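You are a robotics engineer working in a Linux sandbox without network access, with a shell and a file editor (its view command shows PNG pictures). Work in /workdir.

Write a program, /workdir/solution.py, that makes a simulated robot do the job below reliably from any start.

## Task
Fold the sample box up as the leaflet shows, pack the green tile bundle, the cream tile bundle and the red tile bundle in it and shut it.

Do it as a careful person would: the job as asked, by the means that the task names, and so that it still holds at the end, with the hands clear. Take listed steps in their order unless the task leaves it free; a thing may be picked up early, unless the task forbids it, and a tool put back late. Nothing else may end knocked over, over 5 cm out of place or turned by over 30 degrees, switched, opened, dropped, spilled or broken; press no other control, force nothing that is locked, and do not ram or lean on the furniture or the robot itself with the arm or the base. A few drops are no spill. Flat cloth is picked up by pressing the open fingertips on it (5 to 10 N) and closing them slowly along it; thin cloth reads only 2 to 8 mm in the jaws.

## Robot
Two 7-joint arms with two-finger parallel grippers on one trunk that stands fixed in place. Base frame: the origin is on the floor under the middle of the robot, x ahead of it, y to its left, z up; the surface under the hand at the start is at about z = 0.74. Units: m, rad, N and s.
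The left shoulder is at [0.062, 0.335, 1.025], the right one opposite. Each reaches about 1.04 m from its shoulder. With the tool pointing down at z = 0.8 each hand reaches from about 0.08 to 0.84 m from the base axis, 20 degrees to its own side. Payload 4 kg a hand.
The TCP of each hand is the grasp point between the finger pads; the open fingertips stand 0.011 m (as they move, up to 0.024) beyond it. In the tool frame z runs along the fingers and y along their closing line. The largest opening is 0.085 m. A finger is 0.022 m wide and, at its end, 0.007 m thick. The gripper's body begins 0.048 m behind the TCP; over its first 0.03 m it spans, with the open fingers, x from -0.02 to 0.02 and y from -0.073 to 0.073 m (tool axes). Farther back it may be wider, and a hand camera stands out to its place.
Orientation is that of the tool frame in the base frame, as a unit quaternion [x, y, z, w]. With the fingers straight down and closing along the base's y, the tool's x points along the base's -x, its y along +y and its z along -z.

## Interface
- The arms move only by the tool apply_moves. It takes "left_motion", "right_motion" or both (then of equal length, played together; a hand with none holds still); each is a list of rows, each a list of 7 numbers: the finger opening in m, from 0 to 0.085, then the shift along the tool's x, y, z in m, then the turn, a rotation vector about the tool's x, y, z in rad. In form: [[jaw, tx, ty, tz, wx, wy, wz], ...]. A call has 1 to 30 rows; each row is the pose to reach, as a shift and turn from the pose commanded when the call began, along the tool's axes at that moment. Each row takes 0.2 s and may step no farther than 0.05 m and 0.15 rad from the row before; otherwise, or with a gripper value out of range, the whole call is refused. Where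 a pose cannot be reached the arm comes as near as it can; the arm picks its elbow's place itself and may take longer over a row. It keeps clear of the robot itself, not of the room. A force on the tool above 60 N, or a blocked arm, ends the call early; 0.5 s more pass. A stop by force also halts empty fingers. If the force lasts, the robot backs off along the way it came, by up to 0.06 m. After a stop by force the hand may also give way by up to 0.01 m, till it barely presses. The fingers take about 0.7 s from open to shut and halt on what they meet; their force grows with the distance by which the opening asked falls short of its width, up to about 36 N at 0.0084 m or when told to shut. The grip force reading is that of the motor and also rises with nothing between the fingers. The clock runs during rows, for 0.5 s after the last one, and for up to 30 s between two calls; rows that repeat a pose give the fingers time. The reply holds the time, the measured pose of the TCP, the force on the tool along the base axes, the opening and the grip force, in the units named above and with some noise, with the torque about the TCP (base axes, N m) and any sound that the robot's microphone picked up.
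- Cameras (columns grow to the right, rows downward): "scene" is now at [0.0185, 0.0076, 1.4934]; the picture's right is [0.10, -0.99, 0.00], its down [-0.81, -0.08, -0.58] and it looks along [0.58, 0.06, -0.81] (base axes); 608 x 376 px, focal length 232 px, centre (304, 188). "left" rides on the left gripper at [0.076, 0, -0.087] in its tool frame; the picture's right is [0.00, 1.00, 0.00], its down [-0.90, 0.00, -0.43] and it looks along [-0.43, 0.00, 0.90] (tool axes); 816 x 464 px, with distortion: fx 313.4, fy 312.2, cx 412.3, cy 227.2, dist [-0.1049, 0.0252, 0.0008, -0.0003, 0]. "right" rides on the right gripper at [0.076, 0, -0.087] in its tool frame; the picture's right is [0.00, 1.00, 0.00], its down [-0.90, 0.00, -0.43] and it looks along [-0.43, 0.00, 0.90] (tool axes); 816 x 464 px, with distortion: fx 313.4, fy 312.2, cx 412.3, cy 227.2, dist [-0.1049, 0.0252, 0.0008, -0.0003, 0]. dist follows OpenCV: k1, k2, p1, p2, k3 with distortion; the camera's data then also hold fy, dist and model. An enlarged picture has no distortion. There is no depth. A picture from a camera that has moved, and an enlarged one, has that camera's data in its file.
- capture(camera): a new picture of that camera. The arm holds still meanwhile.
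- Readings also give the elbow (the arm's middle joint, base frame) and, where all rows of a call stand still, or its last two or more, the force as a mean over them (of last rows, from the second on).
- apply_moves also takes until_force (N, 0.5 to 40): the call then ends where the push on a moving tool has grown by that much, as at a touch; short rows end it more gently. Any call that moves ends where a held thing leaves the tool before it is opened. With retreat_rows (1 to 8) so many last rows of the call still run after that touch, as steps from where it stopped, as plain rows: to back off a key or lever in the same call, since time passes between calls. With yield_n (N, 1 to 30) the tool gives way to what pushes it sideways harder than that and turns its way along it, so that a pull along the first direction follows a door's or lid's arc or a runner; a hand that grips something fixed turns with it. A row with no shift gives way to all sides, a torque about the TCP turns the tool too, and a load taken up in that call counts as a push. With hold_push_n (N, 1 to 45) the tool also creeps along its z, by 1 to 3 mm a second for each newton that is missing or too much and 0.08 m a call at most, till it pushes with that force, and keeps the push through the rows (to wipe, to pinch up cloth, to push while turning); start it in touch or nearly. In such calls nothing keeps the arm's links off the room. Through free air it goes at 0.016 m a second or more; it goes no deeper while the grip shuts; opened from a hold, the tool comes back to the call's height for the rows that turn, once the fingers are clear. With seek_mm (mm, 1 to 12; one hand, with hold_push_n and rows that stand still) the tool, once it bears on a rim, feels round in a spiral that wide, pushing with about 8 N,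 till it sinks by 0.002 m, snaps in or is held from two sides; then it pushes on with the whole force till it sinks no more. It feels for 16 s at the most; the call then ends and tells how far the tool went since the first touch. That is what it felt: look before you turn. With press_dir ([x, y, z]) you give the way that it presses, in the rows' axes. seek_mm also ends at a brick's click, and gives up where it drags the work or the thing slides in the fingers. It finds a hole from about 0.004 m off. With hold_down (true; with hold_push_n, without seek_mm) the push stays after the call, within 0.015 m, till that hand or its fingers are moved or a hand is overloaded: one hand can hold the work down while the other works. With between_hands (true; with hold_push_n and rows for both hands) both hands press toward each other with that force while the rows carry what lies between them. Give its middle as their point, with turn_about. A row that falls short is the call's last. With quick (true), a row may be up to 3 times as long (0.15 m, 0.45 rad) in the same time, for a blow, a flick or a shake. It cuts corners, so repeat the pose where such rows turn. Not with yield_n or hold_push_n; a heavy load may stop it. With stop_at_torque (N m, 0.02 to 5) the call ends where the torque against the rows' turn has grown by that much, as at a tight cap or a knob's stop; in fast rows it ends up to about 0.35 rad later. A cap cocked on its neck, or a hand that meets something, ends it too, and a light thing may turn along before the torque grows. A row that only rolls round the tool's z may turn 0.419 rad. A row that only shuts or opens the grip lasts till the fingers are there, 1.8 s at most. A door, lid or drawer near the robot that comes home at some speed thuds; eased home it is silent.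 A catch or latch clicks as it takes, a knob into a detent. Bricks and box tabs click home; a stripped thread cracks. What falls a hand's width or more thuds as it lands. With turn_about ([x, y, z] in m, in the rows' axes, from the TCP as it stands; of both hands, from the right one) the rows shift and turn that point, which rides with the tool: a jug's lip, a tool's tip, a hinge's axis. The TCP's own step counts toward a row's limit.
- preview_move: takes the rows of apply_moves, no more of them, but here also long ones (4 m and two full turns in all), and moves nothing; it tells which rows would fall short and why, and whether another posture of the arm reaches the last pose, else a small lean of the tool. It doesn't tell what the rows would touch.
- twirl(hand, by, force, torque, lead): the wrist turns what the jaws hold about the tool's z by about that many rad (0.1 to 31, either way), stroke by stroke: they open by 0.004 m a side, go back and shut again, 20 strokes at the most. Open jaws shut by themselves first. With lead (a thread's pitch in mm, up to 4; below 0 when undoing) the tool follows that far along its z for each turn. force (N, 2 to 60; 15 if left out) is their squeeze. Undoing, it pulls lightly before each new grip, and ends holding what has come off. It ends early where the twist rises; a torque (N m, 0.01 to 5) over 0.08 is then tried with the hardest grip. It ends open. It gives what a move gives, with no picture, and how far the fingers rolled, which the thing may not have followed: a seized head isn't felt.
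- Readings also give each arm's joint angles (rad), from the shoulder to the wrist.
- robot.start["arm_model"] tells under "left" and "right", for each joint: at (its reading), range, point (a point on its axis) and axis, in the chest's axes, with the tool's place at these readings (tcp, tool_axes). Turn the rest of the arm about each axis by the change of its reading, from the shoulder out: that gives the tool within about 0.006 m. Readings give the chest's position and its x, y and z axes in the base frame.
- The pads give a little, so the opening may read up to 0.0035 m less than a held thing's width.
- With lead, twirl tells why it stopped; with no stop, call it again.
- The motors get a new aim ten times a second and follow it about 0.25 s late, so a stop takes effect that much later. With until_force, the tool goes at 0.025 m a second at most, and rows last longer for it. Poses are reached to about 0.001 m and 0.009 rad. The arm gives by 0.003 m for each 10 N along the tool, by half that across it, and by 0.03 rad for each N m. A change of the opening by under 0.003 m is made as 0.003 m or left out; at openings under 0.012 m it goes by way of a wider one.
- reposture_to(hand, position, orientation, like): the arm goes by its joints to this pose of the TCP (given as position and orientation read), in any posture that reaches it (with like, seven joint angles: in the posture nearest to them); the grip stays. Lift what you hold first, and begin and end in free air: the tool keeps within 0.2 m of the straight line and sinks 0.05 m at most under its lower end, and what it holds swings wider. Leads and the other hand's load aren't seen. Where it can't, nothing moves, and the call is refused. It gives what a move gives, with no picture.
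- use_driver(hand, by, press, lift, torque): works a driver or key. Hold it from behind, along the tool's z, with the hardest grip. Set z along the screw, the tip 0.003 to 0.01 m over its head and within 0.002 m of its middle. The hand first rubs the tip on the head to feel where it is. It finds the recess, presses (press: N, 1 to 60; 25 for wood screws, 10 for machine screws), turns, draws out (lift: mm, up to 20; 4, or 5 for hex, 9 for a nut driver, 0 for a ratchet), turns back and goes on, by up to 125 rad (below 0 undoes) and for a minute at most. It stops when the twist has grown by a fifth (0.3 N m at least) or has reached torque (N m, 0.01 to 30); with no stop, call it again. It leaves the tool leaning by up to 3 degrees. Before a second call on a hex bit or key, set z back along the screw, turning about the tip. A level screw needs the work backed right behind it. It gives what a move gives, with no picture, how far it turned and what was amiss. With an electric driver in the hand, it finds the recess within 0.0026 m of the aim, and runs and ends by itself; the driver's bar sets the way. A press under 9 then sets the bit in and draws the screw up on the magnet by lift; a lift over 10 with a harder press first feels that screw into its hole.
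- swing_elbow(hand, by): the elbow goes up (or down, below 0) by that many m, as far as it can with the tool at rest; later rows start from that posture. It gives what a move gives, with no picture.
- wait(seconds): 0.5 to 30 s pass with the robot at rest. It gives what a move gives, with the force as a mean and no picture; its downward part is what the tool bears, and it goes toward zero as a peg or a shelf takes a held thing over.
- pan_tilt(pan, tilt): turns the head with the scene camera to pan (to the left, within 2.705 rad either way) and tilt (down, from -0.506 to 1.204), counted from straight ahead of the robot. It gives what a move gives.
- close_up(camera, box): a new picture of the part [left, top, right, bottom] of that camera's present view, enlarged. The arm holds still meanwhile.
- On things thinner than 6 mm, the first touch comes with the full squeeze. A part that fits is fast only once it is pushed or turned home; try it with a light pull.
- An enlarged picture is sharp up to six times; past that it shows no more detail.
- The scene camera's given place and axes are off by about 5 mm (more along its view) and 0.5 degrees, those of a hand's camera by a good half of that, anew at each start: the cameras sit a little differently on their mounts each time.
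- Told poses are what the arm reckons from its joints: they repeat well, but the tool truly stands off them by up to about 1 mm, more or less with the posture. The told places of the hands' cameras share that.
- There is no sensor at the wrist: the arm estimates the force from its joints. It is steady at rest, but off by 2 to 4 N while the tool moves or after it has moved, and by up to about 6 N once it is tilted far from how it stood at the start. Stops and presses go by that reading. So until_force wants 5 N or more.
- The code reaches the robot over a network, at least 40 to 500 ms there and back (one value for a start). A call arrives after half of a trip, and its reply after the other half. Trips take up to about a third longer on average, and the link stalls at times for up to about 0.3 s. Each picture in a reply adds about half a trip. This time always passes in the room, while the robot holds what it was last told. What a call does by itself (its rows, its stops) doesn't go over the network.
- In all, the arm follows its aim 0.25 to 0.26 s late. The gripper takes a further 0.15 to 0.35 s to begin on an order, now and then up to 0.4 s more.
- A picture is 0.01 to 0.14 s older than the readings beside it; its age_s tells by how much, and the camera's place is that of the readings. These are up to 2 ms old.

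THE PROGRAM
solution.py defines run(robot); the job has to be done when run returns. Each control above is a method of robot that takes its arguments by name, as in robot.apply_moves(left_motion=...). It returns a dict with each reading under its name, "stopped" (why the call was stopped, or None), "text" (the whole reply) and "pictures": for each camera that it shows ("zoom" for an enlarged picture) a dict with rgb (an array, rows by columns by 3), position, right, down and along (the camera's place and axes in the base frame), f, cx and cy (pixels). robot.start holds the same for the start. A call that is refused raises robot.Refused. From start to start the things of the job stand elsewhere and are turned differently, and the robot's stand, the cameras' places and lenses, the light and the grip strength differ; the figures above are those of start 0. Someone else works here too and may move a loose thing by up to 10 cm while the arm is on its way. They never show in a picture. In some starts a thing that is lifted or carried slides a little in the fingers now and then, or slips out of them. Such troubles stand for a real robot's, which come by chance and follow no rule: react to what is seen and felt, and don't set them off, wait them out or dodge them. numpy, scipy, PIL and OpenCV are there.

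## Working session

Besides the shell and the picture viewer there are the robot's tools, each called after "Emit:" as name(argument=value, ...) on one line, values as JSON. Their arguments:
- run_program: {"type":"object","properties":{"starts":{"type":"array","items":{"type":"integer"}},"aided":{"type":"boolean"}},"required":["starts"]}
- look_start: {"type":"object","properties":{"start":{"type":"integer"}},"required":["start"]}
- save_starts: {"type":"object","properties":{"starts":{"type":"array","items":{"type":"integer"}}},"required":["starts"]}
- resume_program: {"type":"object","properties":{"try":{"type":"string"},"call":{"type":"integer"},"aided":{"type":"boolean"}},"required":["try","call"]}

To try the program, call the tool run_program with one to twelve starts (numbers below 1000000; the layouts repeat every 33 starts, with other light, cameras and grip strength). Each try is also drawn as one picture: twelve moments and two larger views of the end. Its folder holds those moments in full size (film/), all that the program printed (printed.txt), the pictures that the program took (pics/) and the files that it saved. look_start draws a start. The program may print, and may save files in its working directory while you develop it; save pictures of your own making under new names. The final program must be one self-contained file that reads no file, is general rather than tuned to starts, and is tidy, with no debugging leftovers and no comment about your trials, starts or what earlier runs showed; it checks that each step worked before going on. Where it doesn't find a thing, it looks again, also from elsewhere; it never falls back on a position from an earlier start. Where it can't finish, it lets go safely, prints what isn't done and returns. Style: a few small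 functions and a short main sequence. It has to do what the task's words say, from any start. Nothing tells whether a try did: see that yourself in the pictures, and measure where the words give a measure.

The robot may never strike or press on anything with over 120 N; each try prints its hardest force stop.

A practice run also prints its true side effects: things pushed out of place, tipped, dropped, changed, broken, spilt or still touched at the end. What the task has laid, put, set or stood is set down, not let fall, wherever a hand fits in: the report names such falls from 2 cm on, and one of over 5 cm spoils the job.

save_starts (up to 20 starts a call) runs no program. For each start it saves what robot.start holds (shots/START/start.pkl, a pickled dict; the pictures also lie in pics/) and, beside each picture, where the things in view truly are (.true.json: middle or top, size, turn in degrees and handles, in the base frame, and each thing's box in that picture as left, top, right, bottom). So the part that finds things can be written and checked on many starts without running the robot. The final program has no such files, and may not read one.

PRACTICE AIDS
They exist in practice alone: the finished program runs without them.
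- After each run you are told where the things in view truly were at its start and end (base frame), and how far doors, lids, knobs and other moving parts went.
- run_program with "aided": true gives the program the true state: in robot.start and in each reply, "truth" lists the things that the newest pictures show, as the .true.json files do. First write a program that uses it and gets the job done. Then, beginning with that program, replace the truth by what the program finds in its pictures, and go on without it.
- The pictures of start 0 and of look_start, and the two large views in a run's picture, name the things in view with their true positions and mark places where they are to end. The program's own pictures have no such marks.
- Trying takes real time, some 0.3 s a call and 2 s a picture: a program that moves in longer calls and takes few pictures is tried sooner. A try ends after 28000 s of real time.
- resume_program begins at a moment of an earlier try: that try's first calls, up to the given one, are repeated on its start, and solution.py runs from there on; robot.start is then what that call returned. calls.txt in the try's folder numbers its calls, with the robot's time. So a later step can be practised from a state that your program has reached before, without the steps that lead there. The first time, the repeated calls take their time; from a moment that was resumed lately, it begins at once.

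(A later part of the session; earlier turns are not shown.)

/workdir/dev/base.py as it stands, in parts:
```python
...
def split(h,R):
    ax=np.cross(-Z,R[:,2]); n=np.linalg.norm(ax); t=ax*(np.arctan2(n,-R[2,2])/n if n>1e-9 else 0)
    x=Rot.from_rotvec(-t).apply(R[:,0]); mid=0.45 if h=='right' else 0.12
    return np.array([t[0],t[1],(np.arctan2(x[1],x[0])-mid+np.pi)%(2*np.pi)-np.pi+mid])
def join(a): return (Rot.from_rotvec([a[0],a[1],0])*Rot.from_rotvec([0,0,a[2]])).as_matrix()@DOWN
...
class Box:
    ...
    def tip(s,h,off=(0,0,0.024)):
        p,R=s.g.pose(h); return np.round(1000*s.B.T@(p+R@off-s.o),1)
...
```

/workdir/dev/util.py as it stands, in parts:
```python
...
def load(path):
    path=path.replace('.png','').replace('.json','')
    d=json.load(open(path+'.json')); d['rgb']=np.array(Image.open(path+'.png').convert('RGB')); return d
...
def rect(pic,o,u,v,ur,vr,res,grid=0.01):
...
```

Emit:
resume_program(try="runs/017_start7", call=34, aided=true)

```text
start 7: the program ran to its end; ended at 199 s after 22 calls; force stops 0; side effects: sb box is still touched; picture: runs/018_start7/film.png
truly, at the start (base frame, m): sample box middle [0.57, 0.118, 0.741], turned 177.0 degrees; green tile bundle middle [0.436, 0.445, 0.749], turned -169.0 degrees; sample box inside top [0.57, 0.116, 0.743], turned 177.0 degrees; cream tile bundle middle [0.699, 0.339, 0.749], turned 15.0 degrees; red tile bundle middle [0.713, -0.296, 0.749], turned 161.0 degrees; sample box lid middle [0.558, -0.101, 0.741], turned to 0.0 degrees (shut 90.0, open 0.0); sample box right lid wing middle [0.461, -0.099, 0.741], turned to 0.0 degrees (shut 90.0, open 0.0); sample box lid flap middle [0.552, -0.204, 0.741], turned to 0.0 degrees (shut 90.0, open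 0.0); sample box left lid wing middle [0.654, -0.11, 0.741], turned to 0.0 degrees (shut 90.0, open 0.0); sample box back wall middle [0.564, 0.006, 0.741], turned to -0.0 degrees (shut 90.0, open 0.0); sample box right back ear middle [0.457, 0.012, 0.741], turned to 0.0 degrees (shut 90.0, open 0.0); sample box left back ear middle [0.671, 0.0, 0.741], turned to 0.0 degrees (shut 90.0, open 0.0); sample box inner wall middle [0.579, 0.287, 0.741], turned to -0.0 degrees (shut 90.0, open 0.0); sample box right front ear middle [0.469, 0.236, 0.741], turned to -0.0 degrees (shut 90.0, open 0.0); sample box wall top middle [0.578, 0.259, 0.741], turned to -0.0 degrees (shut 90.0, open 0.0); sample box front wall middle [0.576, 0.23, 0.741], turned to -0.0 degrees (shut 90.0, open 0.0)
truly, at the end (base frame, m): sample box middle [0.469, 0.122, 0.741], turned 177.0 degrees; green tile bundle middle [0.436, 0.445, 0.749], turned -169.0 degrees; sample box inside top [0.469, 0.121, 0.743], turned 177.0 degrees; cream tile bundle middle [0.699, 0.339, 0.749], turned 15.0 degrees; red tile bundle middle [0.713, -0.296, 0.749], turned 161.0 degrees; sample box right back ear middle [0.37, 0.019, 0.768], turned to -29.5 degrees (shut 90.0, open 0.0); sample box front wall middle [0.475, 0.235, 0.742], turned to 0.1 degrees (shut 90.0, open 0.0); sample box right side middle [0.389, 0.127, 0.767], turned to 93.6 degrees (shut 90.0, open 0.0); sample box wall top middle [0.477, 0.263, 0.742], turned to -0.0 degrees (shut 90.0, open 0.0); sample box left side middle [0.576, 0.117, 0.742], turned to 0.2 degrees (shut 90.0, open 0.0); sample box left front ear middle [0.582, 0.229, 0.742], turned to 0.0 degrees (shut 90.0, open 0.0); sample box inner wall middle [0.478, 0.292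, 0.742], turned to -0.0 degrees (shut 90.0, open 0.0); sample box right front ear middle [0.378, 0.234, 0.768], turned to -36.1 degrees (shut 90.0, open 0.0); sample box back wall middle [0.463, 0.01, 0.742], turned to 0.2 degrees (shut 90.0, open 0.0); sample box right lid wing middle [0.361, -0.095, 0.742], turned to -0.0 degrees (shut 90.0, open 0.0); sample box left back ear middle [0.57, 0.005, 0.742], turned to 0.4 degrees (shut 90.0, open 0.0)
truly, parts that move: sample box lid turns from 90 (shut) to 0 (open) degrees: 0 at the start, -0.3 to 0 on the way, -0.3 at the end; sample box right lid wing turns from 90 (shut) to 0 (open) degrees: 0 at the start, 0 to 0 on the way, -0 at the end; sample box lid flap turns from 90 (shut) to 0 (open) degrees: 0 at the start, 0 to 0 on the way, 0 at the end; sample box left lid wing turns from 90 (shut) to 0 (open) degrees: 0 at the start, 0 to 0 on the way, 0 at the end; sample box back wall turns from 90 (shut) to 0 (open) degrees: -0 at the start, -0 to 0.3 on the way, 0.2 at the end; sample box right back ear turns from 90 (shut) to 0 (open) degrees: 0 at the start, -54.3 to 0 on the way, -29.5 at the end; sample box left back ear turns from 90 (shut) to 0 (open) degrees: 0 at the start, 0 to 0.4 on the way, 0.4 at the end; sample box inner wall turns from 90 (shut) to 0 (open) degrees: -0 at the start, -0 to -0 on the way, -0 at the end
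   wait [-2.3 -0.3  3.1]
135 [56.3 49.5 31. ] RS=133 [-2.4 -0.5  3.1]   back RS=79 [ 1.7 -1.2  1.4] [0.469, 0.122, 0.741]
135 [56.2 49.4 31. ] RS=133 [-3.   0.1  4.7]   back RS=79 [ 2.3 -0.6  2.5] [0.469, 0.122, 0.741]
135 [56.1 49.7 30.6] RS=134 [-2.3  0.5  2.7]   back RS=79 [ 3.2 -0.7  2.1] [0.469, 0.122, 0.741]
150 [51.5 49.6 26.1] RBE=-16 RFE=-16 RS=142 [-6.8 -3.1 11.3]   back RBE=-4 RFE=-4 RS=82 [ 1.9 -1.1  2.1] [0.469, 0.122, 0.741]
165 [48.8 49.3 21.9] RBE=-36 RFE=-36 RS=150 [-10.8  -4.5  22.1]   back RBE=-23 RFE=-25 RS=86 [ 2.5 -2.5  1.8] [0.469, 0.122, 0.741]
175 [46.8 49.1 18.3] RBE=-54 RFE=-62 RS=156 [-13.2  -5.4  27.5]   back RBE=-26 RFE=-29 RS=89 [ 1.6 -0.5  1.5] [0.469, 0.122, 0.741]
185 [46.6 49.6 18. ] RBE=-54 RFE=-64 RS=156 [-14.6  -9.9  38.9]   back RBE=-27 RFE=-32 RS=91 [ 0.9 -1.6  0.5] [0.469, 0.122, 0.741]
   wait [-14.7  -8.5  38.1]
185 [46.7 49.2 17.8] RBE=-54 RFE=-64 RS=156 [-15.5  -9.3  38.6]   back RBE=-30 RFE=-36 RS=94 [ 1.6 -0.1  1.6] [0.47, 0.122, 0.741]
RBE=-30 RFE=-36 RS=94
RBE=-30 RFE=-36 RS=94
```

```bash
cd /workdir/dev; cat > core.py <<'EOF'
import cv2
import numpy as np
from scipy.spatial.transform import Rotation

UP = np.array([0.0, 0.0, 1.0])
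TOOL_DOWN = np.diag([1.0, -1.0, -1.0])
SIDE = {"left": 1, "right": -1}
SHOULDER = {h: np.array([62.0, 335.0 * s, 1025.0]) for h, s in SIDE.items()}
TABLE_Z = 740.0
OPEN = 85.0


class Trouble(Exception):
    """A step that could not be done."""


def unit(v):
    v = np.asarray(v, float)
    return v / np.linalg.norm(v)


def sin(deg):
    return np.sin(np.radians(deg))


def cos(deg):
    return np.cos(np.radians(deg))


def tan(deg):
    return np.tan(np.radians(deg))


def finger_reach(jaw):
    """How far the fingertips stand beyond the TCP at an opening."""
    return np.sqrt(57.5 ** 2 - (jaw / 2 - 5.5) ** 2) - 33.2


class Pose:
    """A hand: the point between its fingertips, its axes and its opening."""

    def __init__(self, tip, axes, jaw):
        self.tip, self.axes, self.jaw = np.asarray(tip, float), axes, float(jaw)

    @classmethod
    def of(cls, tip, along, camera, jaw=0.0):
        z = unit(along)
        x = unit(camera - z * np.dot(camera, z))
        return cls(tip, np.column_stack([x, np.cross(z, x), z]), jaw)

    @property
    def tcp(self):
        return self.tip - self.axes[:, 2] * finger_reach(self.jaw)

    def moved(self, by):
        return Pose(self.tip + by, self.axes, self.jaw)

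    def back(self, by):
        return self.moved(-by * self.axes[:, 2])

    def raised(self, height):
        return self.moved(UP * (TABLE_Z + height - self.tip[2]))

    def opened(self, jaw):
        """The same TCP with another opening."""
        return Pose(self.tcp + self.axes[:, 2] * finger_reach(jaw), self.axes, jaw)


def lean_and_spin(axes, near):
    """Axes as a lean from straight down and a spin about the vertical, taken nearest to a given spin."""
    pivot = np.cross(-UP, axes[:, 2])
    size = np.linalg.norm(pivot)
    lean = pivot * (np.arctan2(size, -axes[2, 2]) / size if size > 1e-9 else 0.0)
    x = Rotation.from_rotvec(-lean).apply(axes[:, 0])
    return np.array([lean[0], lean[1], near + (np.arctan2(x[1], x[0]) - near + np.pi) % (2 * np.pi) - np.pi])


def axes_from(turn):
    return (Rotation.from_rotvec([turn[0], turn[1], 0]) * Rotation.from_rotvec([0, 0, turn[2]])).as_matrix() @ TOOL_DOWN


class Arms:
    """Moves the hands through poses in the base frame (mm), keeping track of what was commanded."""

    def __init__(self, robot):
        self.robot, self.reply = robot, robot.start
        self.aim, self.spin, self.press = {}, {}, {}
        for hand in SIDE:
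            self.aim[hand] = self.measured(hand, min(OPEN, self.width(hand)))
            reach = self.aim[hand].tip - SHOULDER[hand]
            self.spin[hand] = np.arctan2(reach[1], reach[0]) - SIDE[hand] * self.reply[hand + "_joint angles"][6]

    def width(self, hand):
        return 1000 * self.reply[hand + "_gripper_width"]

    def force(self, hand):
        return np.array(self.reply[hand + "_force"])

    def measured(self, hand, jaw=None):
        jaw = self.aim[hand].jaw if jaw is None else jaw
        axes = Rotation.from_quat(self.reply[hand + "_orientation"]).as_matrix()
        return Pose(1000 * np.array(self.reply[hand + "_position"]) + axes[:, 2] * finger_reach(jaw), axes, jaw)

    def rows(self, hand, way, step, turn):
        """Cuts a way into short rows; the hand spins the way round that its wrist allows."""
        here, rows = self.aim[hand], []
        start = lean_and_spin(here.axes, self.spin[hand])
        for goal in way:
            end = lean_and_spin(goal.axes, -0.45 * SIDE[hand])
            angle = 1.06 * np.linalg.norm(end - start)
            count = max(1, int(np.ceil(max((np.linalg.norm(goal.tcp - here.tcp) + 12 * angle) / step, angle / turn) - 1e-6)))
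            for k in np.arange(1, count + 1) / count:
                between = start + k * (end - start)
                jaw = here.jaw + k * (goal.jaw - here.jaw)
                rows.append((Pose(here.tip + k * (goal.tip - here.tip), axes_from(between), jaw), between[2]))
            here, start = goal, end
        return rows

    def send(self, rows, **options):
        for hand, part in rows.items():
            base = self.aim[hand]
            options[hand + "_motion"] = [
                [pose.jaw / 1000, *(base.axes.T @ (pose.tcp - base.tcp) / 1000).tolist(),
                 *Rotation.from_matrix(base.axes.T @ pose.axes).as_rotvec().tolist()] for pose, _ in part]
        self.reply = self.robot.apply_moves(**options)
        for hand, part in rows.items():
            self.aim[hand], self.spin[hand] = part[-1]
        stopped = self.reply["stopped"]
        short = [hand for hand in rows if hand + " hand out of reach" in self.reply["text"]]
        if stopped:
            for hand in SIDE:
                self.aim[hand] = self.measured(hand)
        if stopped or short: DEBUG(self)
        for hand in short:
            if np.linalg.norm(self.measured(hand).tip - self.aim[hand].tip) > 3:
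                self.aim[hand] = self.measured(hand)
                raise Trouble(f"the {hand} hand can't reach its place")
        return stopped

    def move(self, ways, step=45.0, turn=0.145, **options):
        """Plays the ways of one or both hands together; returns why it stopped early, if it did."""
        rows = {hand: self.rows(hand, way, step, turn) for hand, way in ways.items()}
        count = max(map(len, rows.values()))
        rows = {hand: part + part[-1:] * (count - len(part)) for hand, part in rows.items()}
        first = 0
        while first < count:
            last = min(count, first + 30)
            for hand, part in rows.items():
                swing = [Rotation.from_matrix(self.aim[hand].axes.T @ p.axes).magnitude() for p, _ in part[first:last]]
                last = min([last] + [first + k for k, angle in enumerate(swing) if angle > 2.7])
            stopped = self.send({hand: part[first:last] for hand, part in rows.items()}, **options)
            if stopped:
                return stopped
            first = last
        return None

    def go(self, hand, *way, **options):
        return self.move({hand: way}, **options)

    def wait(self, seconds):
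        self.reply = self.robot.wait(seconds=seconds)


class Frame:
    """The box's own axes: a across it, away from the robot, b towards the lid, z up from the table (mm)."""

    def __init__(self, x, y, heading):
        self.place = np.array([x, y, heading], float)
        b = np.array([np.cos(heading), np.sin(heading), 0.0])
        self.lid_side = 1 if b[1] > 0 else -1
        self.axes = np.column_stack([self.lid_side * np.cross(b, UP), b, UP])
        self.origin = np.array([x, y, TABLE_Z])

    def point(self, p):
        return self.origin + np.asarray(p, float) @ self.axes.T

    def local(self, p):
        return (np.asarray(p, float) - self.origin) @ self.axes

    def pose(self, p, along=(0, 0, -1), camera=(1, 0, 0), jaw=0.0, contact=(0, 0, 0)):
        """The hand with its fingertips at p; contact names another point of them, in the box's axes."""
        return Pose.of(self.point(np.subtract(p, contact)), self.axes @ along, self.axes @ camera, jaw)
EOF
cat > dbg.py <<'EOF'


import json, sys
np.set_printoptions(precision=1, suppress=True, linewidth=200)
SH={'right side':'RS','left side':'LS','front wall':'FW','wall top':'WT','inner wall':'IW','back wall':'BW','lid':'LID','lid flap':'FL','right lid wing':'RW','left lid wing':'LW','right front ear':'RFE','left front ear':'LFE','right back ear':'RBE','left back ear':'LBE'}
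def truth(r): return {t['name'].replace('sample box ',''):t for t in r.get('truth',[])}
def ang(r): return ' '.join(f'{SH[k]}={t["now"]:.0f}' for k,t in sorted(truth(r).items()) if 'now' in t and abs(t['now'])>1.4)
def notes(r):
    keys=('time_s','left_','right_','chest','head','left joints','right joints')
    return ' | '.join(l for l in r['text'].split('\n') if not l.startswith(keys))
def DEBUG(arms): print('   !',round(arms.reply['time_s']),notes(arms.reply)[:230])
def true_frame(r):
    T=truth(r); b=T['sample box']; c=np.array(b['centre'][:2])*1000; h=np.radians(b['yaw'])
    L={'back wall':(0,86.5),'front wall':(0,-86.5),'left side':(-81.5,0),'right side':(81.5,0)}
    P=[(0,0)]; Q=[c]
    for k,p in L.items():
        if k in T: P.append(p); Q.append(np.array(T[k]['pivot'][:2])*1000)
    P=np.array(P,float); Q=np.array(Q)
    if len(P)>2:
        p=P-P.mean(0); q=Q-Q.mean(0); h2=np.arctan2((p[:,0]*q[:,1]-p[:,1]*q[:,0]).sum(),(p*q).sum())
        h=h+np.clip((h2-h+np.pi)%(2*np.pi)-np.pi,-0.009,0.009)
    R=np.array([[np.cos(h),-np.sin(h)],[np.sin(h),np.cos(h)]]); c=(Q-P@R.T).mean(0)
    return Frame(c[0],c[1],(h+np.pi/2+np.pi)%(2*np.pi)-np.pi)
def log(arms,tag,box=None):
    r=arms.reply; T=truth(r); s=f"{r['time_s']:.0f} {tag}: {ang(r)}"
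    if 'sample box' in T:
        f=true_frame(r); s+=f" @({f.place[0]:.0f},{f.place[1]:.0f},{np.degrees(f.place[2]):.1f})"
        if T['sample box']['tilt']: s+=f" tilt {T['sample box']['tilt']}"
    s+=f" Fl{np.round(arms.force('left')).astype(int)} Fr{np.round(arms.force('right')).astype(int)}"
    n=notes(r)
    if n: s+=' ['+n[:100]+']'
    print(s)
def snap(arms,cam='scene',box=None):
    r=arms.robot.capture(camera=cam) if box is None else arms.robot.close_up(camera=cam,box=box)
    arms.reply=r; return r
EOF
python3 - <<'EOF'
from util import *
import pickle
def table_edge(pic):
    xs=np.arange(0.25,0.55,0.001); im=rect(pic,[0,0,0.74],[1,0,0],[0,1,0],(0.25,0.5499),(-0.4,0.4),0.001,0).astype(float).mean(2)
    prof=np.median(im,0); g=np.convolve(prof,[1,1,1,0,-1,-1,-1],'same'); g[:4]=0;g[-4:]=0
    pk=[i for i in range(5,len(g)-5) if g[i]==g[i-5:i+6].max() and g[i]>0.3*g.max()]
    return [(round(xs[i]*1000),round(g[i])) for i in pk]
for s in range(20):
    d=pickle.load(open(f'/workdir/shots/{s}/start.pkl','rb')); print(s,table_edge(d['pictures']['scene']),d['left_joint angles'][6],d['right_joint angles'][6])
EOF
```

```text
0 [(325, 98), (336, 207)] -2.827 2.454
1 [(407, 97), (421, 117)] 2.475 2.55
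2 [(415, 129), (428, 110)] 2.677 2.508
3 [(419, 129), (433, 135), (434, 135)] 2.532 2.47
4 [(372, 87), (384, 113)] 2.365 2.466
5 [(408, 134), (421, 166)] -2.704 2.512
6 [(415, 106), (430, 133)] 2.524 2.494
7 [(375, 138), (388, 174)] -2.587 2.461
8 [(409, 125), (423, 153)] -2.731 2.347
9 [(414, 141), (428, 139)] -2.464 2.433
10 [(412, 107), (426, 144)] -2.679 2.37
11 [(416, 154), (430, 116)] -2.829 2.445
12 [(412, 91), (427, 156)] 2.567 2.466
13 [(422, 128), (436, 153)] -2.744 2.386
14 [(362, 135), (374, 161)] 2.576 2.433
15 [(319, 108), (330, 168)] 2.464 2.426
16 [(363, 166), (376, 145)] 2.45 2.402
17 [(323, 111), (334, 190)] 2.351 2.412
18 [(414, 142), (428, 155)] 2.698 2.395
19 [(338, 125), (350, 174)] 2.625 2.466
```

```bash
cd /workdir; ls; ls dev runs shots; cat dev/core.py; cat dev/dbg.py; cat dev/util.py
```

```text
dev
pics
runs
shots
solution.py
start0
dev:
base.py
core.py
dbg.py
e1.py
e2.py
e3.py
e4.py
util.py

runs:
002_start0
003_start0
004_start7
005_start7
007_start7
008_start7
009_start7
010_start7
011_start7
012_start7
013_start7
014_start7
015_start7
016_start7
017_start7
018_start7

shots:
0
1
10
11
12
13
14
15
16
17
18
19
2
3
33
34
35
4
5
6
7
8
9
import cv2
import numpy as np
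from scipy.spatial.transform import Rotation

UP = np.array([0.0, 0.0, 1.0])
TOOL_DOWN = np.diag([1.0, -1.0, -1.0])
SIDE = {"left": 1, "right": -1}
SHOULDER = {h: np.array([62.0, 335.0 * s, 1025.0]) for h, s in SIDE.items()}
TABLE_Z = 740.0
OPEN = 85.0


class Trouble(Exception):
    """A step that could not be done."""


def unit(v):
    v = np.asarray(v, float)
    return v / np.linalg.norm(v)


def sin(deg):
    return np.sin(np.radians(deg))


def cos(deg):
    return np.cos(np.radians(deg))


def tan(deg):
    return np.tan(np.radians(deg))


def finger_reach(jaw):
    """How far the fingertips stand beyond the TCP at an opening."""
    return np.sqrt(57.5 ** 2 - (jaw / 2 - 5.5) ** 2) - 33.2


class Pose:
    """A hand: the point between its fingertips, its axes and its opening."""

    def __init__(self, tip, axes, jaw):
        self.tip, self.axes, self.jaw = np.asarray(tip, float), axes, float(jaw)

    @classmethod
    def of(cls, tip, along, camera, jaw=0.0):
        z = unit(along)
        x = unit(camera - z * np.dot(camera, z))
        return cls(tip, np.column_stack([x, np.cross(z, x), z]), jaw)

    @property
    def tcp(self):
        return self.tip - self.axes[:, 2] * finger_reach(self.jaw)

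    def moved(self, by):
        return Pose(self.tip + by, self.axes, self.jaw)

    def back(self, by):
        return self.moved(-by * self.axes[:, 2])

    def raised(self, height):
        return self.moved(UP * (TABLE_Z + height - self.tip[2]))

    def opened(self, jaw):
        """The same TCP with another opening."""
        return Pose(self.tcp + self.axes[:, 2] * finger_reach(jaw), self.axes, jaw)


def lean_and_spin(axes, near):
    """Axes as a lean from straight down and a spin about the vertical, taken nearest to a given spin."""
    pivot = np.cross(-UP, axes[:, 2])
    size = np.linalg.norm(pivot)
    lean = pivot * (np.arctan2(size, -axes[2, 2]) / size if size > 1e-9 else 0.0)
    x = Rotation.from_rotvec(-lean).apply(axes[:, 0])
    return np.array([lean[0], lean[1], near + (np.arctan2(x[1], x[0]) - near + np.pi) % (2 * np.pi) - np.pi])


def axes_from(turn):
    return (Rotation.from_rotvec([turn[0], turn[1], 0]) * Rotation.from_rotvec([0, 0, turn[2]])).as_matrix() @ TOOL_DOWN


class Arms:
    """Moves the hands through poses in the base frame (mm), keeping track of what was commanded."""

    def __init__(self, robot):
        self.robot, self.reply = robot, robot.start
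        self.aim, self.spin, self.press = {}, {}, {}
        for hand in SIDE:
            self.aim[hand] = self.measured(hand, min(OPEN, self.width(hand)))
            reach = self.aim[hand].tip - SHOULDER[hand]
            self.spin[hand] = np.arctan2(reach[1], reach[0]) - SIDE[hand] * self.reply[hand + "_joint angles"][6]

    def width(self, hand):
        return 1000 * self.reply[hand + "_gripper_width"]

    def force(self, hand):
        return np.array(self.reply[hand + "_force"])

    def measured(self, hand, jaw=None):
        jaw = self.aim[hand].jaw if jaw is None else jaw
        axes = Rotation.from_quat(self.reply[hand + "_orientation"]).as_matrix()
        return Pose(1000 * np.array(self.reply[hand + "_position"]) + axes[:, 2] * finger_reach(jaw), axes, jaw)

    def rows(self, hand, way, step, turn):
        """Cuts a way into short rows; the hand spins the way round that its wrist allows."""
        here, rows = self.aim[hand], []
        start = lean_and_spin(here.axes, self.spin[hand])
        for goal in way:
            end = lean_and_spin(goal.axes, -0.45 * SIDE[hand])
            angle = 1.06 * np.linalg.norm(end - start)
            count = max(1, int(np.ceil(max((np.linalg.norm(goal.tcp - here.tcp) + 12 * angle) / step, angle / turn) - 1e-6)))
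            for k in np.arange(1, count + 1) / count:
                between = start + k * (end - start)
                jaw = here.jaw + k * (goal.jaw - here.jaw)
                rows.append((Pose(here.tip + k * (goal.tip - here.tip), axes_from(between), jaw), between[2]))
            here, start = goal, end
        return rows

    def send(self, rows, **options):
        for hand, part in rows.items():
            base = self.aim[hand]
            options[hand + "_motion"] = [
                [pose.jaw / 1000, *(base.axes.T @ (pose.tcp - base.tcp) / 1000).tolist(),
                 *Rotation.from_matrix(base.axes.T @ pose.axes).as_rotvec().tolist()] for pose, _ in part]
        self.reply = self.robot.apply_moves(**options)
        for hand, part in rows.items():
            self.aim[hand], self.spin[hand] = part[-1]
        stopped = self.reply["stopped"]
        short = [hand for hand in rows if hand + " hand out of reach" in self.reply["text"]]
        if stopped:
            for hand in SIDE:
                self.aim[hand] = self.measured(hand)
        if stopped or short: DEBUG(self)
        for hand in short:
            if np.linalg.norm(self.measured(hand).tip - self.aim[hand].tip) > 3:
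                self.aim[hand] = self.measured(hand)
                raise Trouble(f"the {hand} hand can't reach its place")
        return stopped

    def move(self, ways, step=45.0, turn=0.145, **options):
        """Plays the ways of one or both hands together; returns why it stopped early, if it did."""
        rows = {hand: self.rows(hand, way, step, turn) for hand, way in ways.items()}
        count = max(map(len, rows.values()))
        rows = {hand: part + part[-1:] * (count - len(part)) for hand, part in rows.items()}
        first = 0
        while first < count:
            last = min(count, first + 30)
            for hand, part in rows.items():
                swing = [Rotation.from_matrix(self.aim[hand].axes.T @ p.axes).magnitude() for p, _ in part[first:last]]
                last = min([last] + [first + k for k, angle in enumerate(swing) if angle > 2.7])
            stopped = self.send({hand: part[first:last] for hand, part in rows.items()}, **options)
            if stopped:
                return stopped
            first = last
        return None

    def go(self, hand, *way, **options):
        return self.move({hand: way}, **options)

    def wait(self, seconds):
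        self.reply = self.robot.wait(seconds=seconds)


class Frame:
    """The box's own axes: a across it, away from the robot, b towards the lid, z up from the table (mm)."""

    def __init__(self, x, y, heading):
        self.place = np.array([x, y, heading], float)
        b = np.array([np.cos(heading), np.sin(heading), 0.0])
        self.lid_side = 1 if b[1] > 0 else -1
        self.axes = np.column_stack([self.lid_side * np.cross(b, UP), b, UP])
        self.origin = np.array([x, y, TABLE_Z])

    def point(self, p):
        return self.origin + np.asarray(p, float) @ self.axes.T

    def local(self, p):
        return (np.asarray(p, float) - self.origin) @ self.axes

    def pose(self, p, along=(0, 0, -1), camera=(1, 0, 0), jaw=0.0, contact=(0, 0, 0)):
        """The hand with its fingertips at p; contact names another point of them, in the box's axes."""
        return Pose.of(self.point(np.subtract(p, contact)), self.axes @ along, self.axes @ camera, jaw)


import json, sys
np.set_printoptions(precision=1, suppress=True, linewidth=200)
SH={'right side':'RS','left side':'LS','front wall':'FW','wall top':'WT','inner wall':'IW','back wall':'BW','lid':'LID','lid flap':'FL','right lid wing':'RW','left lid wing':'LW','right front ear':'RFE','left front ear':'LFE','right back ear':'RBE','left back ear':'LBE'}
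def truth(r): return {t['name'].replace('sample box ',''):t for t in r.get('truth',[])}
def ang(r): return ' '.join(f'{SH[k]}={t["now"]:.0f}' for k,t in sorted(truth(r).items()) if 'now' in t and abs(t['now'])>1.4)
def notes(r):
    keys=('time_s','left_','right_','chest','head','left joints','right joints')
    return ' | '.join(l for l in r['text'].split('\n') if not l.startswith(keys))
def DEBUG(arms): print('   !',round(arms.reply['time_s']),notes(arms.reply)[:230])
def true_frame(r):
    T=truth(r); b=T['sample box']; c=np.array(b['centre'][:2])*1000; h=np.radians(b['yaw'])
    L={'back wall':(0,86.5),'front wall':(0,-86.5),'left side':(-81.5,0),'right side':(81.5,0)}
    P=[(0,0)]; Q=[c]
    for k,p in L.items():
        if k in T: P.append(p); Q.append(np.array(T[k]['pivot'][:2])*1000)
    P=np.array(P,float); Q=np.array(Q)
    if len(P)>2:
        p=P-P.mean(0); q=Q-Q.mean(0); h2=np.arctan2((p[:,0]*q[:,1]-p[:,1]*q[:,0]).sum(),(p*q).sum())
        h=h+np.clip((h2-h+np.pi)%(2*np.pi)-np.pi,-0.009,0.009)
    R=np.array([[np.cos(h),-np.sin(h)],[np.sin(h),np.cos(h)]]); c=(Q-P@R.T).mean(0)
    return Frame(c[0],c[1],(h+np.pi/2+np.pi)%(2*np.pi)-np.pi)
def log(arms,tag,box=None):
    r=arms.reply; T=truth(r); s=f"{r['time_s']:.0f} {tag}: {ang(r)}"
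    if 'sample box' in T:
        f=true_frame(r); s+=f" @({f.place[0]:.0f},{f.place[1]:.0f},{np.degrees(f.place[2]):.1f})"
        if T['sample box']['tilt']: s+=f" tilt {T['sample box']['tilt']}"
    s+=f" Fl{np.round(arms.force('left')).astype(int)} Fr{np.round(arms.force('right')).astype(int)}"
    n=notes(r)
    if n: s+=' ['+n[:100]+']'
    print(s)
def snap(arms,cam='scene',box=None):
    r=arms.robot.capture(camera=cam) if box is None else arms.robot.close_up(camera=cam,box=box)
    arms.reply=r; return r
import numpy as np, cv2, json, glob
from PIL import Image
def load(path):
    path=path.replace('.png','').replace('.json','')
    d=json.load(open(path+'.json')); d['rgb']=np.array(Image.open(path+'.png').convert('RGB')); return d
def project(pic,P):
    A=np.array([pic['right'],pic['down'],pic['along']]); q=(np.asarray(P,float)-pic['position'])@A.T
    x=q[...,0]/q[...,2]; y=q[...,1]/q[...,2]
    if pic.get('dist') is not None:
        k1,k2,p1,p2,k3=pic['dist']; r=x*x+y*y; s=1+k1*r+k2*r*r+k3*r**3
        x,y=x*s+2*p1*x*y+p2*(r+2*x*x),y*s+p1*(r+2*y*y)+2*p2*x*y
    return np.stack([pic['f']*x+pic['cx'],pic.get('fy',pic['f'])*y+pic['cy']],-1)
def rect(pic,o,u,v,ur,vr,res,grid=0.01):
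    us=np.arange(ur[0],ur[1],res); vs=np.arange(vr[0],vr[1],res)
    P=np.asarray(o)+us[None,:,None]*np.asarray(u)+vs[:,None,None]*np.asarray(v)
    m=project(pic,P).astype(np.float32)
    im=cv2.remap(pic['rgb'],m[...,0]-.5,m[...,1]-.5,cv2.INTER_CUBIC)
    if grid:
        ov=im.copy()
        for a in np.arange(np.ceil(ur[0]/grid),ur[1]/grid):
            x=int(round((a*grid-ur[0])/res)); cv2.line(ov,(x,0),(x,im.shape[0]),(0,0,255) if a%5 else (255,0,0),1)
            if a%2==0: cv2.putText(im,str(int(round(a*grid*1000))),(x+1,12),0,0.4,(255,255,255),1);cv2.putText(ov,str(int(round(a*grid*1000))),(x+1,12),0,0.4,(255,255,255),1)
        for a in np.arange(np.ceil(vr[0]/grid),vr[1]/grid):
            y=int(round((a*grid-vr[0])/res)); cv2.line(ov,(0,y),(im.shape[1],y),(0,0,255) if a%5 else (255,0,0),1)
            if a%2==0: cv2.putText(im,str(int(round(a*grid*1000))),(1,y-1),0,0.4,(255,255,255),1);cv2.putText(ov,str(int(round(a*grid*1000))),(1,y-1),0,0.4,(255,255,255),1)
        im=cv2.addWeighted(im,0.75,ov,0.25,0)
    return im
```

View /workdir/start0/pics/000_scene.png

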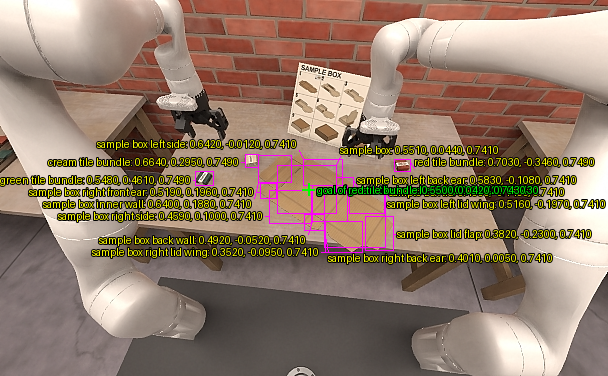

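```bash
cd /workdir; ls shots/7 pics | head -50; cat dev/e4.py; ls runs/017_start7 runs/017_start7/film; cat shots/7/pics/*scene*.true.json 2>/dev/null | head -c 5000
```

```text
pics:

shots/7:
pics
start.pkl
def run(robot):
    g=Rig(robot); g.jaw={'left':0,'right':0}; g.look('scene'); b=Box(g); b.update(g.seen); W=b.W
    g.go('left',tipTo(W(-0.004,-0.052,-0.010),g.cmd['left'][1]),step=0.004)
    RR=b.R([-0.4,-0.4,-1],[-1,0,0]); off=(0.011,0,0.024)
    def at(a):
        ar=np.radians(a); k=min(1,a/60)
        r=0.0515-0.012*k; d=0.015*(1-k)+0.0015
        return tipTo(W(0.0815+r*np.cos(ar)+d*np.sin(ar)-0.0075*(1-k),0.05,0.0015+r*np.sin(ar)-d*np.cos(ar)),RR,off)
    for a,w in((135,20),(135,0),(135,0),(150,0),(165,0),(175,0),(185,0),(185,20)):
        g.go('right',*[at(x) for x in np.linspace(50,a,9)],at(a),at(a)); s=ang(g.last); f=g.force('right'); t=b.tip('right',off)
        if w: g.last=robot.wait(seconds=w); print('   wait',g.force('right'))
        g.go('right',*[at(x) for x in np.linspace(a,50,9)],at(50),at(50)); print(a,t,s,f,'  back',ang(g.last),g.force('right'),pose(g.last)[0])
    g.look('scene',[230,120,400,280]); print(ang(g.seen))
    g.last=robot.wait(seconds=30); print(ang(g.last))
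runs/017_start7:
calls.txt
film
film.png
pics
printed.txt
solution.py

runs/017_start7/film:
00_0s.png
01_7s.png
02_19s.png
03_19s.png
04_24s.png
05_38s.png
06_45s.png
07_58s.png
08_64s.png
09_71s.png
10_107s.png
11_108s.png
{"time_s": 0.0, "things": [{"name": "sample box", "centre": [0.57, 0.118, 0.741], "size": [0.163, 0.173, 0.003], "yaw": 177.0, "tilt": 0, "foot_top_z": [0.74, 0.743], "box": [275, 175, 341, 226]}, {"name": "green tile bundle", "centre": [0.436, 0.445, 0.749], "size": [0.048, 0.048, 0.018], "yaw": -169.0, "tilt": 0, "foot_top_z": [0.74, 0.758], "box": [184, 206, 205, 223]}, {"name": "sample box inside", "top": [0.57, 0.116, 0.743], "size": [0.136, 0.136], "yaw": 177.0}, {"name": "cream tile bundle", "centre": [0.699, 0.339, 0.749], "size": [0.048, 0.048, 0.018], "yaw": 15.0, "tilt": 0, "foot_top_z": [0.74, 0.758], "box": [247, 152, 262, 165]}, {"name": "red tile bundle", "centre": [0.713, -0.296, 0.749], "size": [0.048, 0.048, 0.018], "yaw": 161.0, "tilt": 0, "foot_top_z": [0.74, 0.758], "box": [432, 175, 452, 193]}, {"name": "sample box lid", "centre": [0.558, -0.101, 0.741], "moves": "turns", "axis": [-1.0, 0.05, 0.0], "pivot": [0.562, -0.02, 0.741], "now": 0.0, "shut_open": [90.0, 0.0], "box": [349, 189, 408, 242]}, {"name": "sample box right lid wing", "centre": [0.461, -0.099, 0.741], "handles": [[0.445, -0.11, 0.741]], "moves": "turns", "axis": [0.05, 1.0, 0.0], "pivot": [0.481, -0.097, 0.741], "now": 0.0, "shut_open": [90.0, 0.0], "box": [351, 229, 402, 253]}, {"name": "sample box lid flap", "centre": [0.552, -0.204, 0.741], "handles": [[0.551, -0.217, 0.741]], "moves": "turns", "axis": [-1.0, 0.05, 0.0], "pivot": [0.553, -0.182, 0.741], "now": 0.0, "shut_open": [90.0, 0.0], "box": [405, 201, 421, 240]}, {"name": "sample box left lid wing", "centre":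 [0.654, -0.11, 0.741], "handles": [[0.669, -0.123, 0.741]], "moves": "turns", "axis": [-0.05, -1.0, 0.0], "pivot": [0.635, -0.106, 0.741], "now": 0.0, "shut_open": [90.0, 0.0], "box": [359, 182, 405, 199]}, {"name": "sample box back wall", "centre": [0.564, 0.006, 0.741], "moves": "turns", "axis": [-1.0, 0.05, 0.0], "pivot": [0.565, 0.031, 0.741], "now": -0.0, "shut_open": [90.0, 0.0], "box": [331, 185, 357, 230]}, {"name": "sample box right back ear", "centre": [0.457, 0.012, 0.741], "handles": [[0.46, -0.01, 0.741]], "moves": "turns", "axis": [-1.0, 0.05, 0.0], "pivot": [0.458, 0.04, 0.741], "now": 0.0, "shut_open": [90.0, 0.0], "box": [327, 227, 349, 243]}, {"name": "sample box left back ear", "centre": [0.671, 0.0, 0.741], "handles": [[0.659, -0.021, 0.741]], "moves": "turns", "axis": [-1.0, 0.05, 0.0], "pivot": [0.673, 0.029, 0.741], "now": 0.0, "shut_open": [90.0, 0.0], "box": [340, 174, 359, 188]}, {"name": "sample box inner wall", "centre": [0.579, 0.287, 0.741], "handles": [[0.58, 0.304, 0.741]], "moves": "turns", "axis": [1.0, -0.05, 0.0], "pivot": [0.578, 0.262, 0.741], "now": -0.0, "shut_open": [90.0, 0.0], "box": [243, 170, 274, 209]}, {"name": "sample box right front ear", "centre": [0.469, 0.236, 0.741], "handles": [[0.475, 0.258, 0.741]], "moves": "turns", "axis": [1.0, -0.05, 0.0], "pivot": [0.467, 0.207, 0.741], "now": -0.0, "shut_open": [90.0, 0.0], "box": [253, 210, 276, 227]}, {"name": "sample box wall top", "centre": [0.578, 0.259, 0.741], "moves": "turns", "axis": [1.0, -0.05, 0.0], "pivot": [0.577, 0.255, 0.741], "now": -0.0, "shut_open": [90.0, 0.0], "box": [258, 172, 276, 209]}, {"name": "sample box front wall", "centre": [0.576, 0.23, 0.741], "moves": "turns", "axis": [1.0, -0.05, 0.0], "pivot": [0.575, 0.204, 0.741], "now": -0.0, "shut_open":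 [90.0, 0.0], "box": [259, 171, 290, 214]}]}
```

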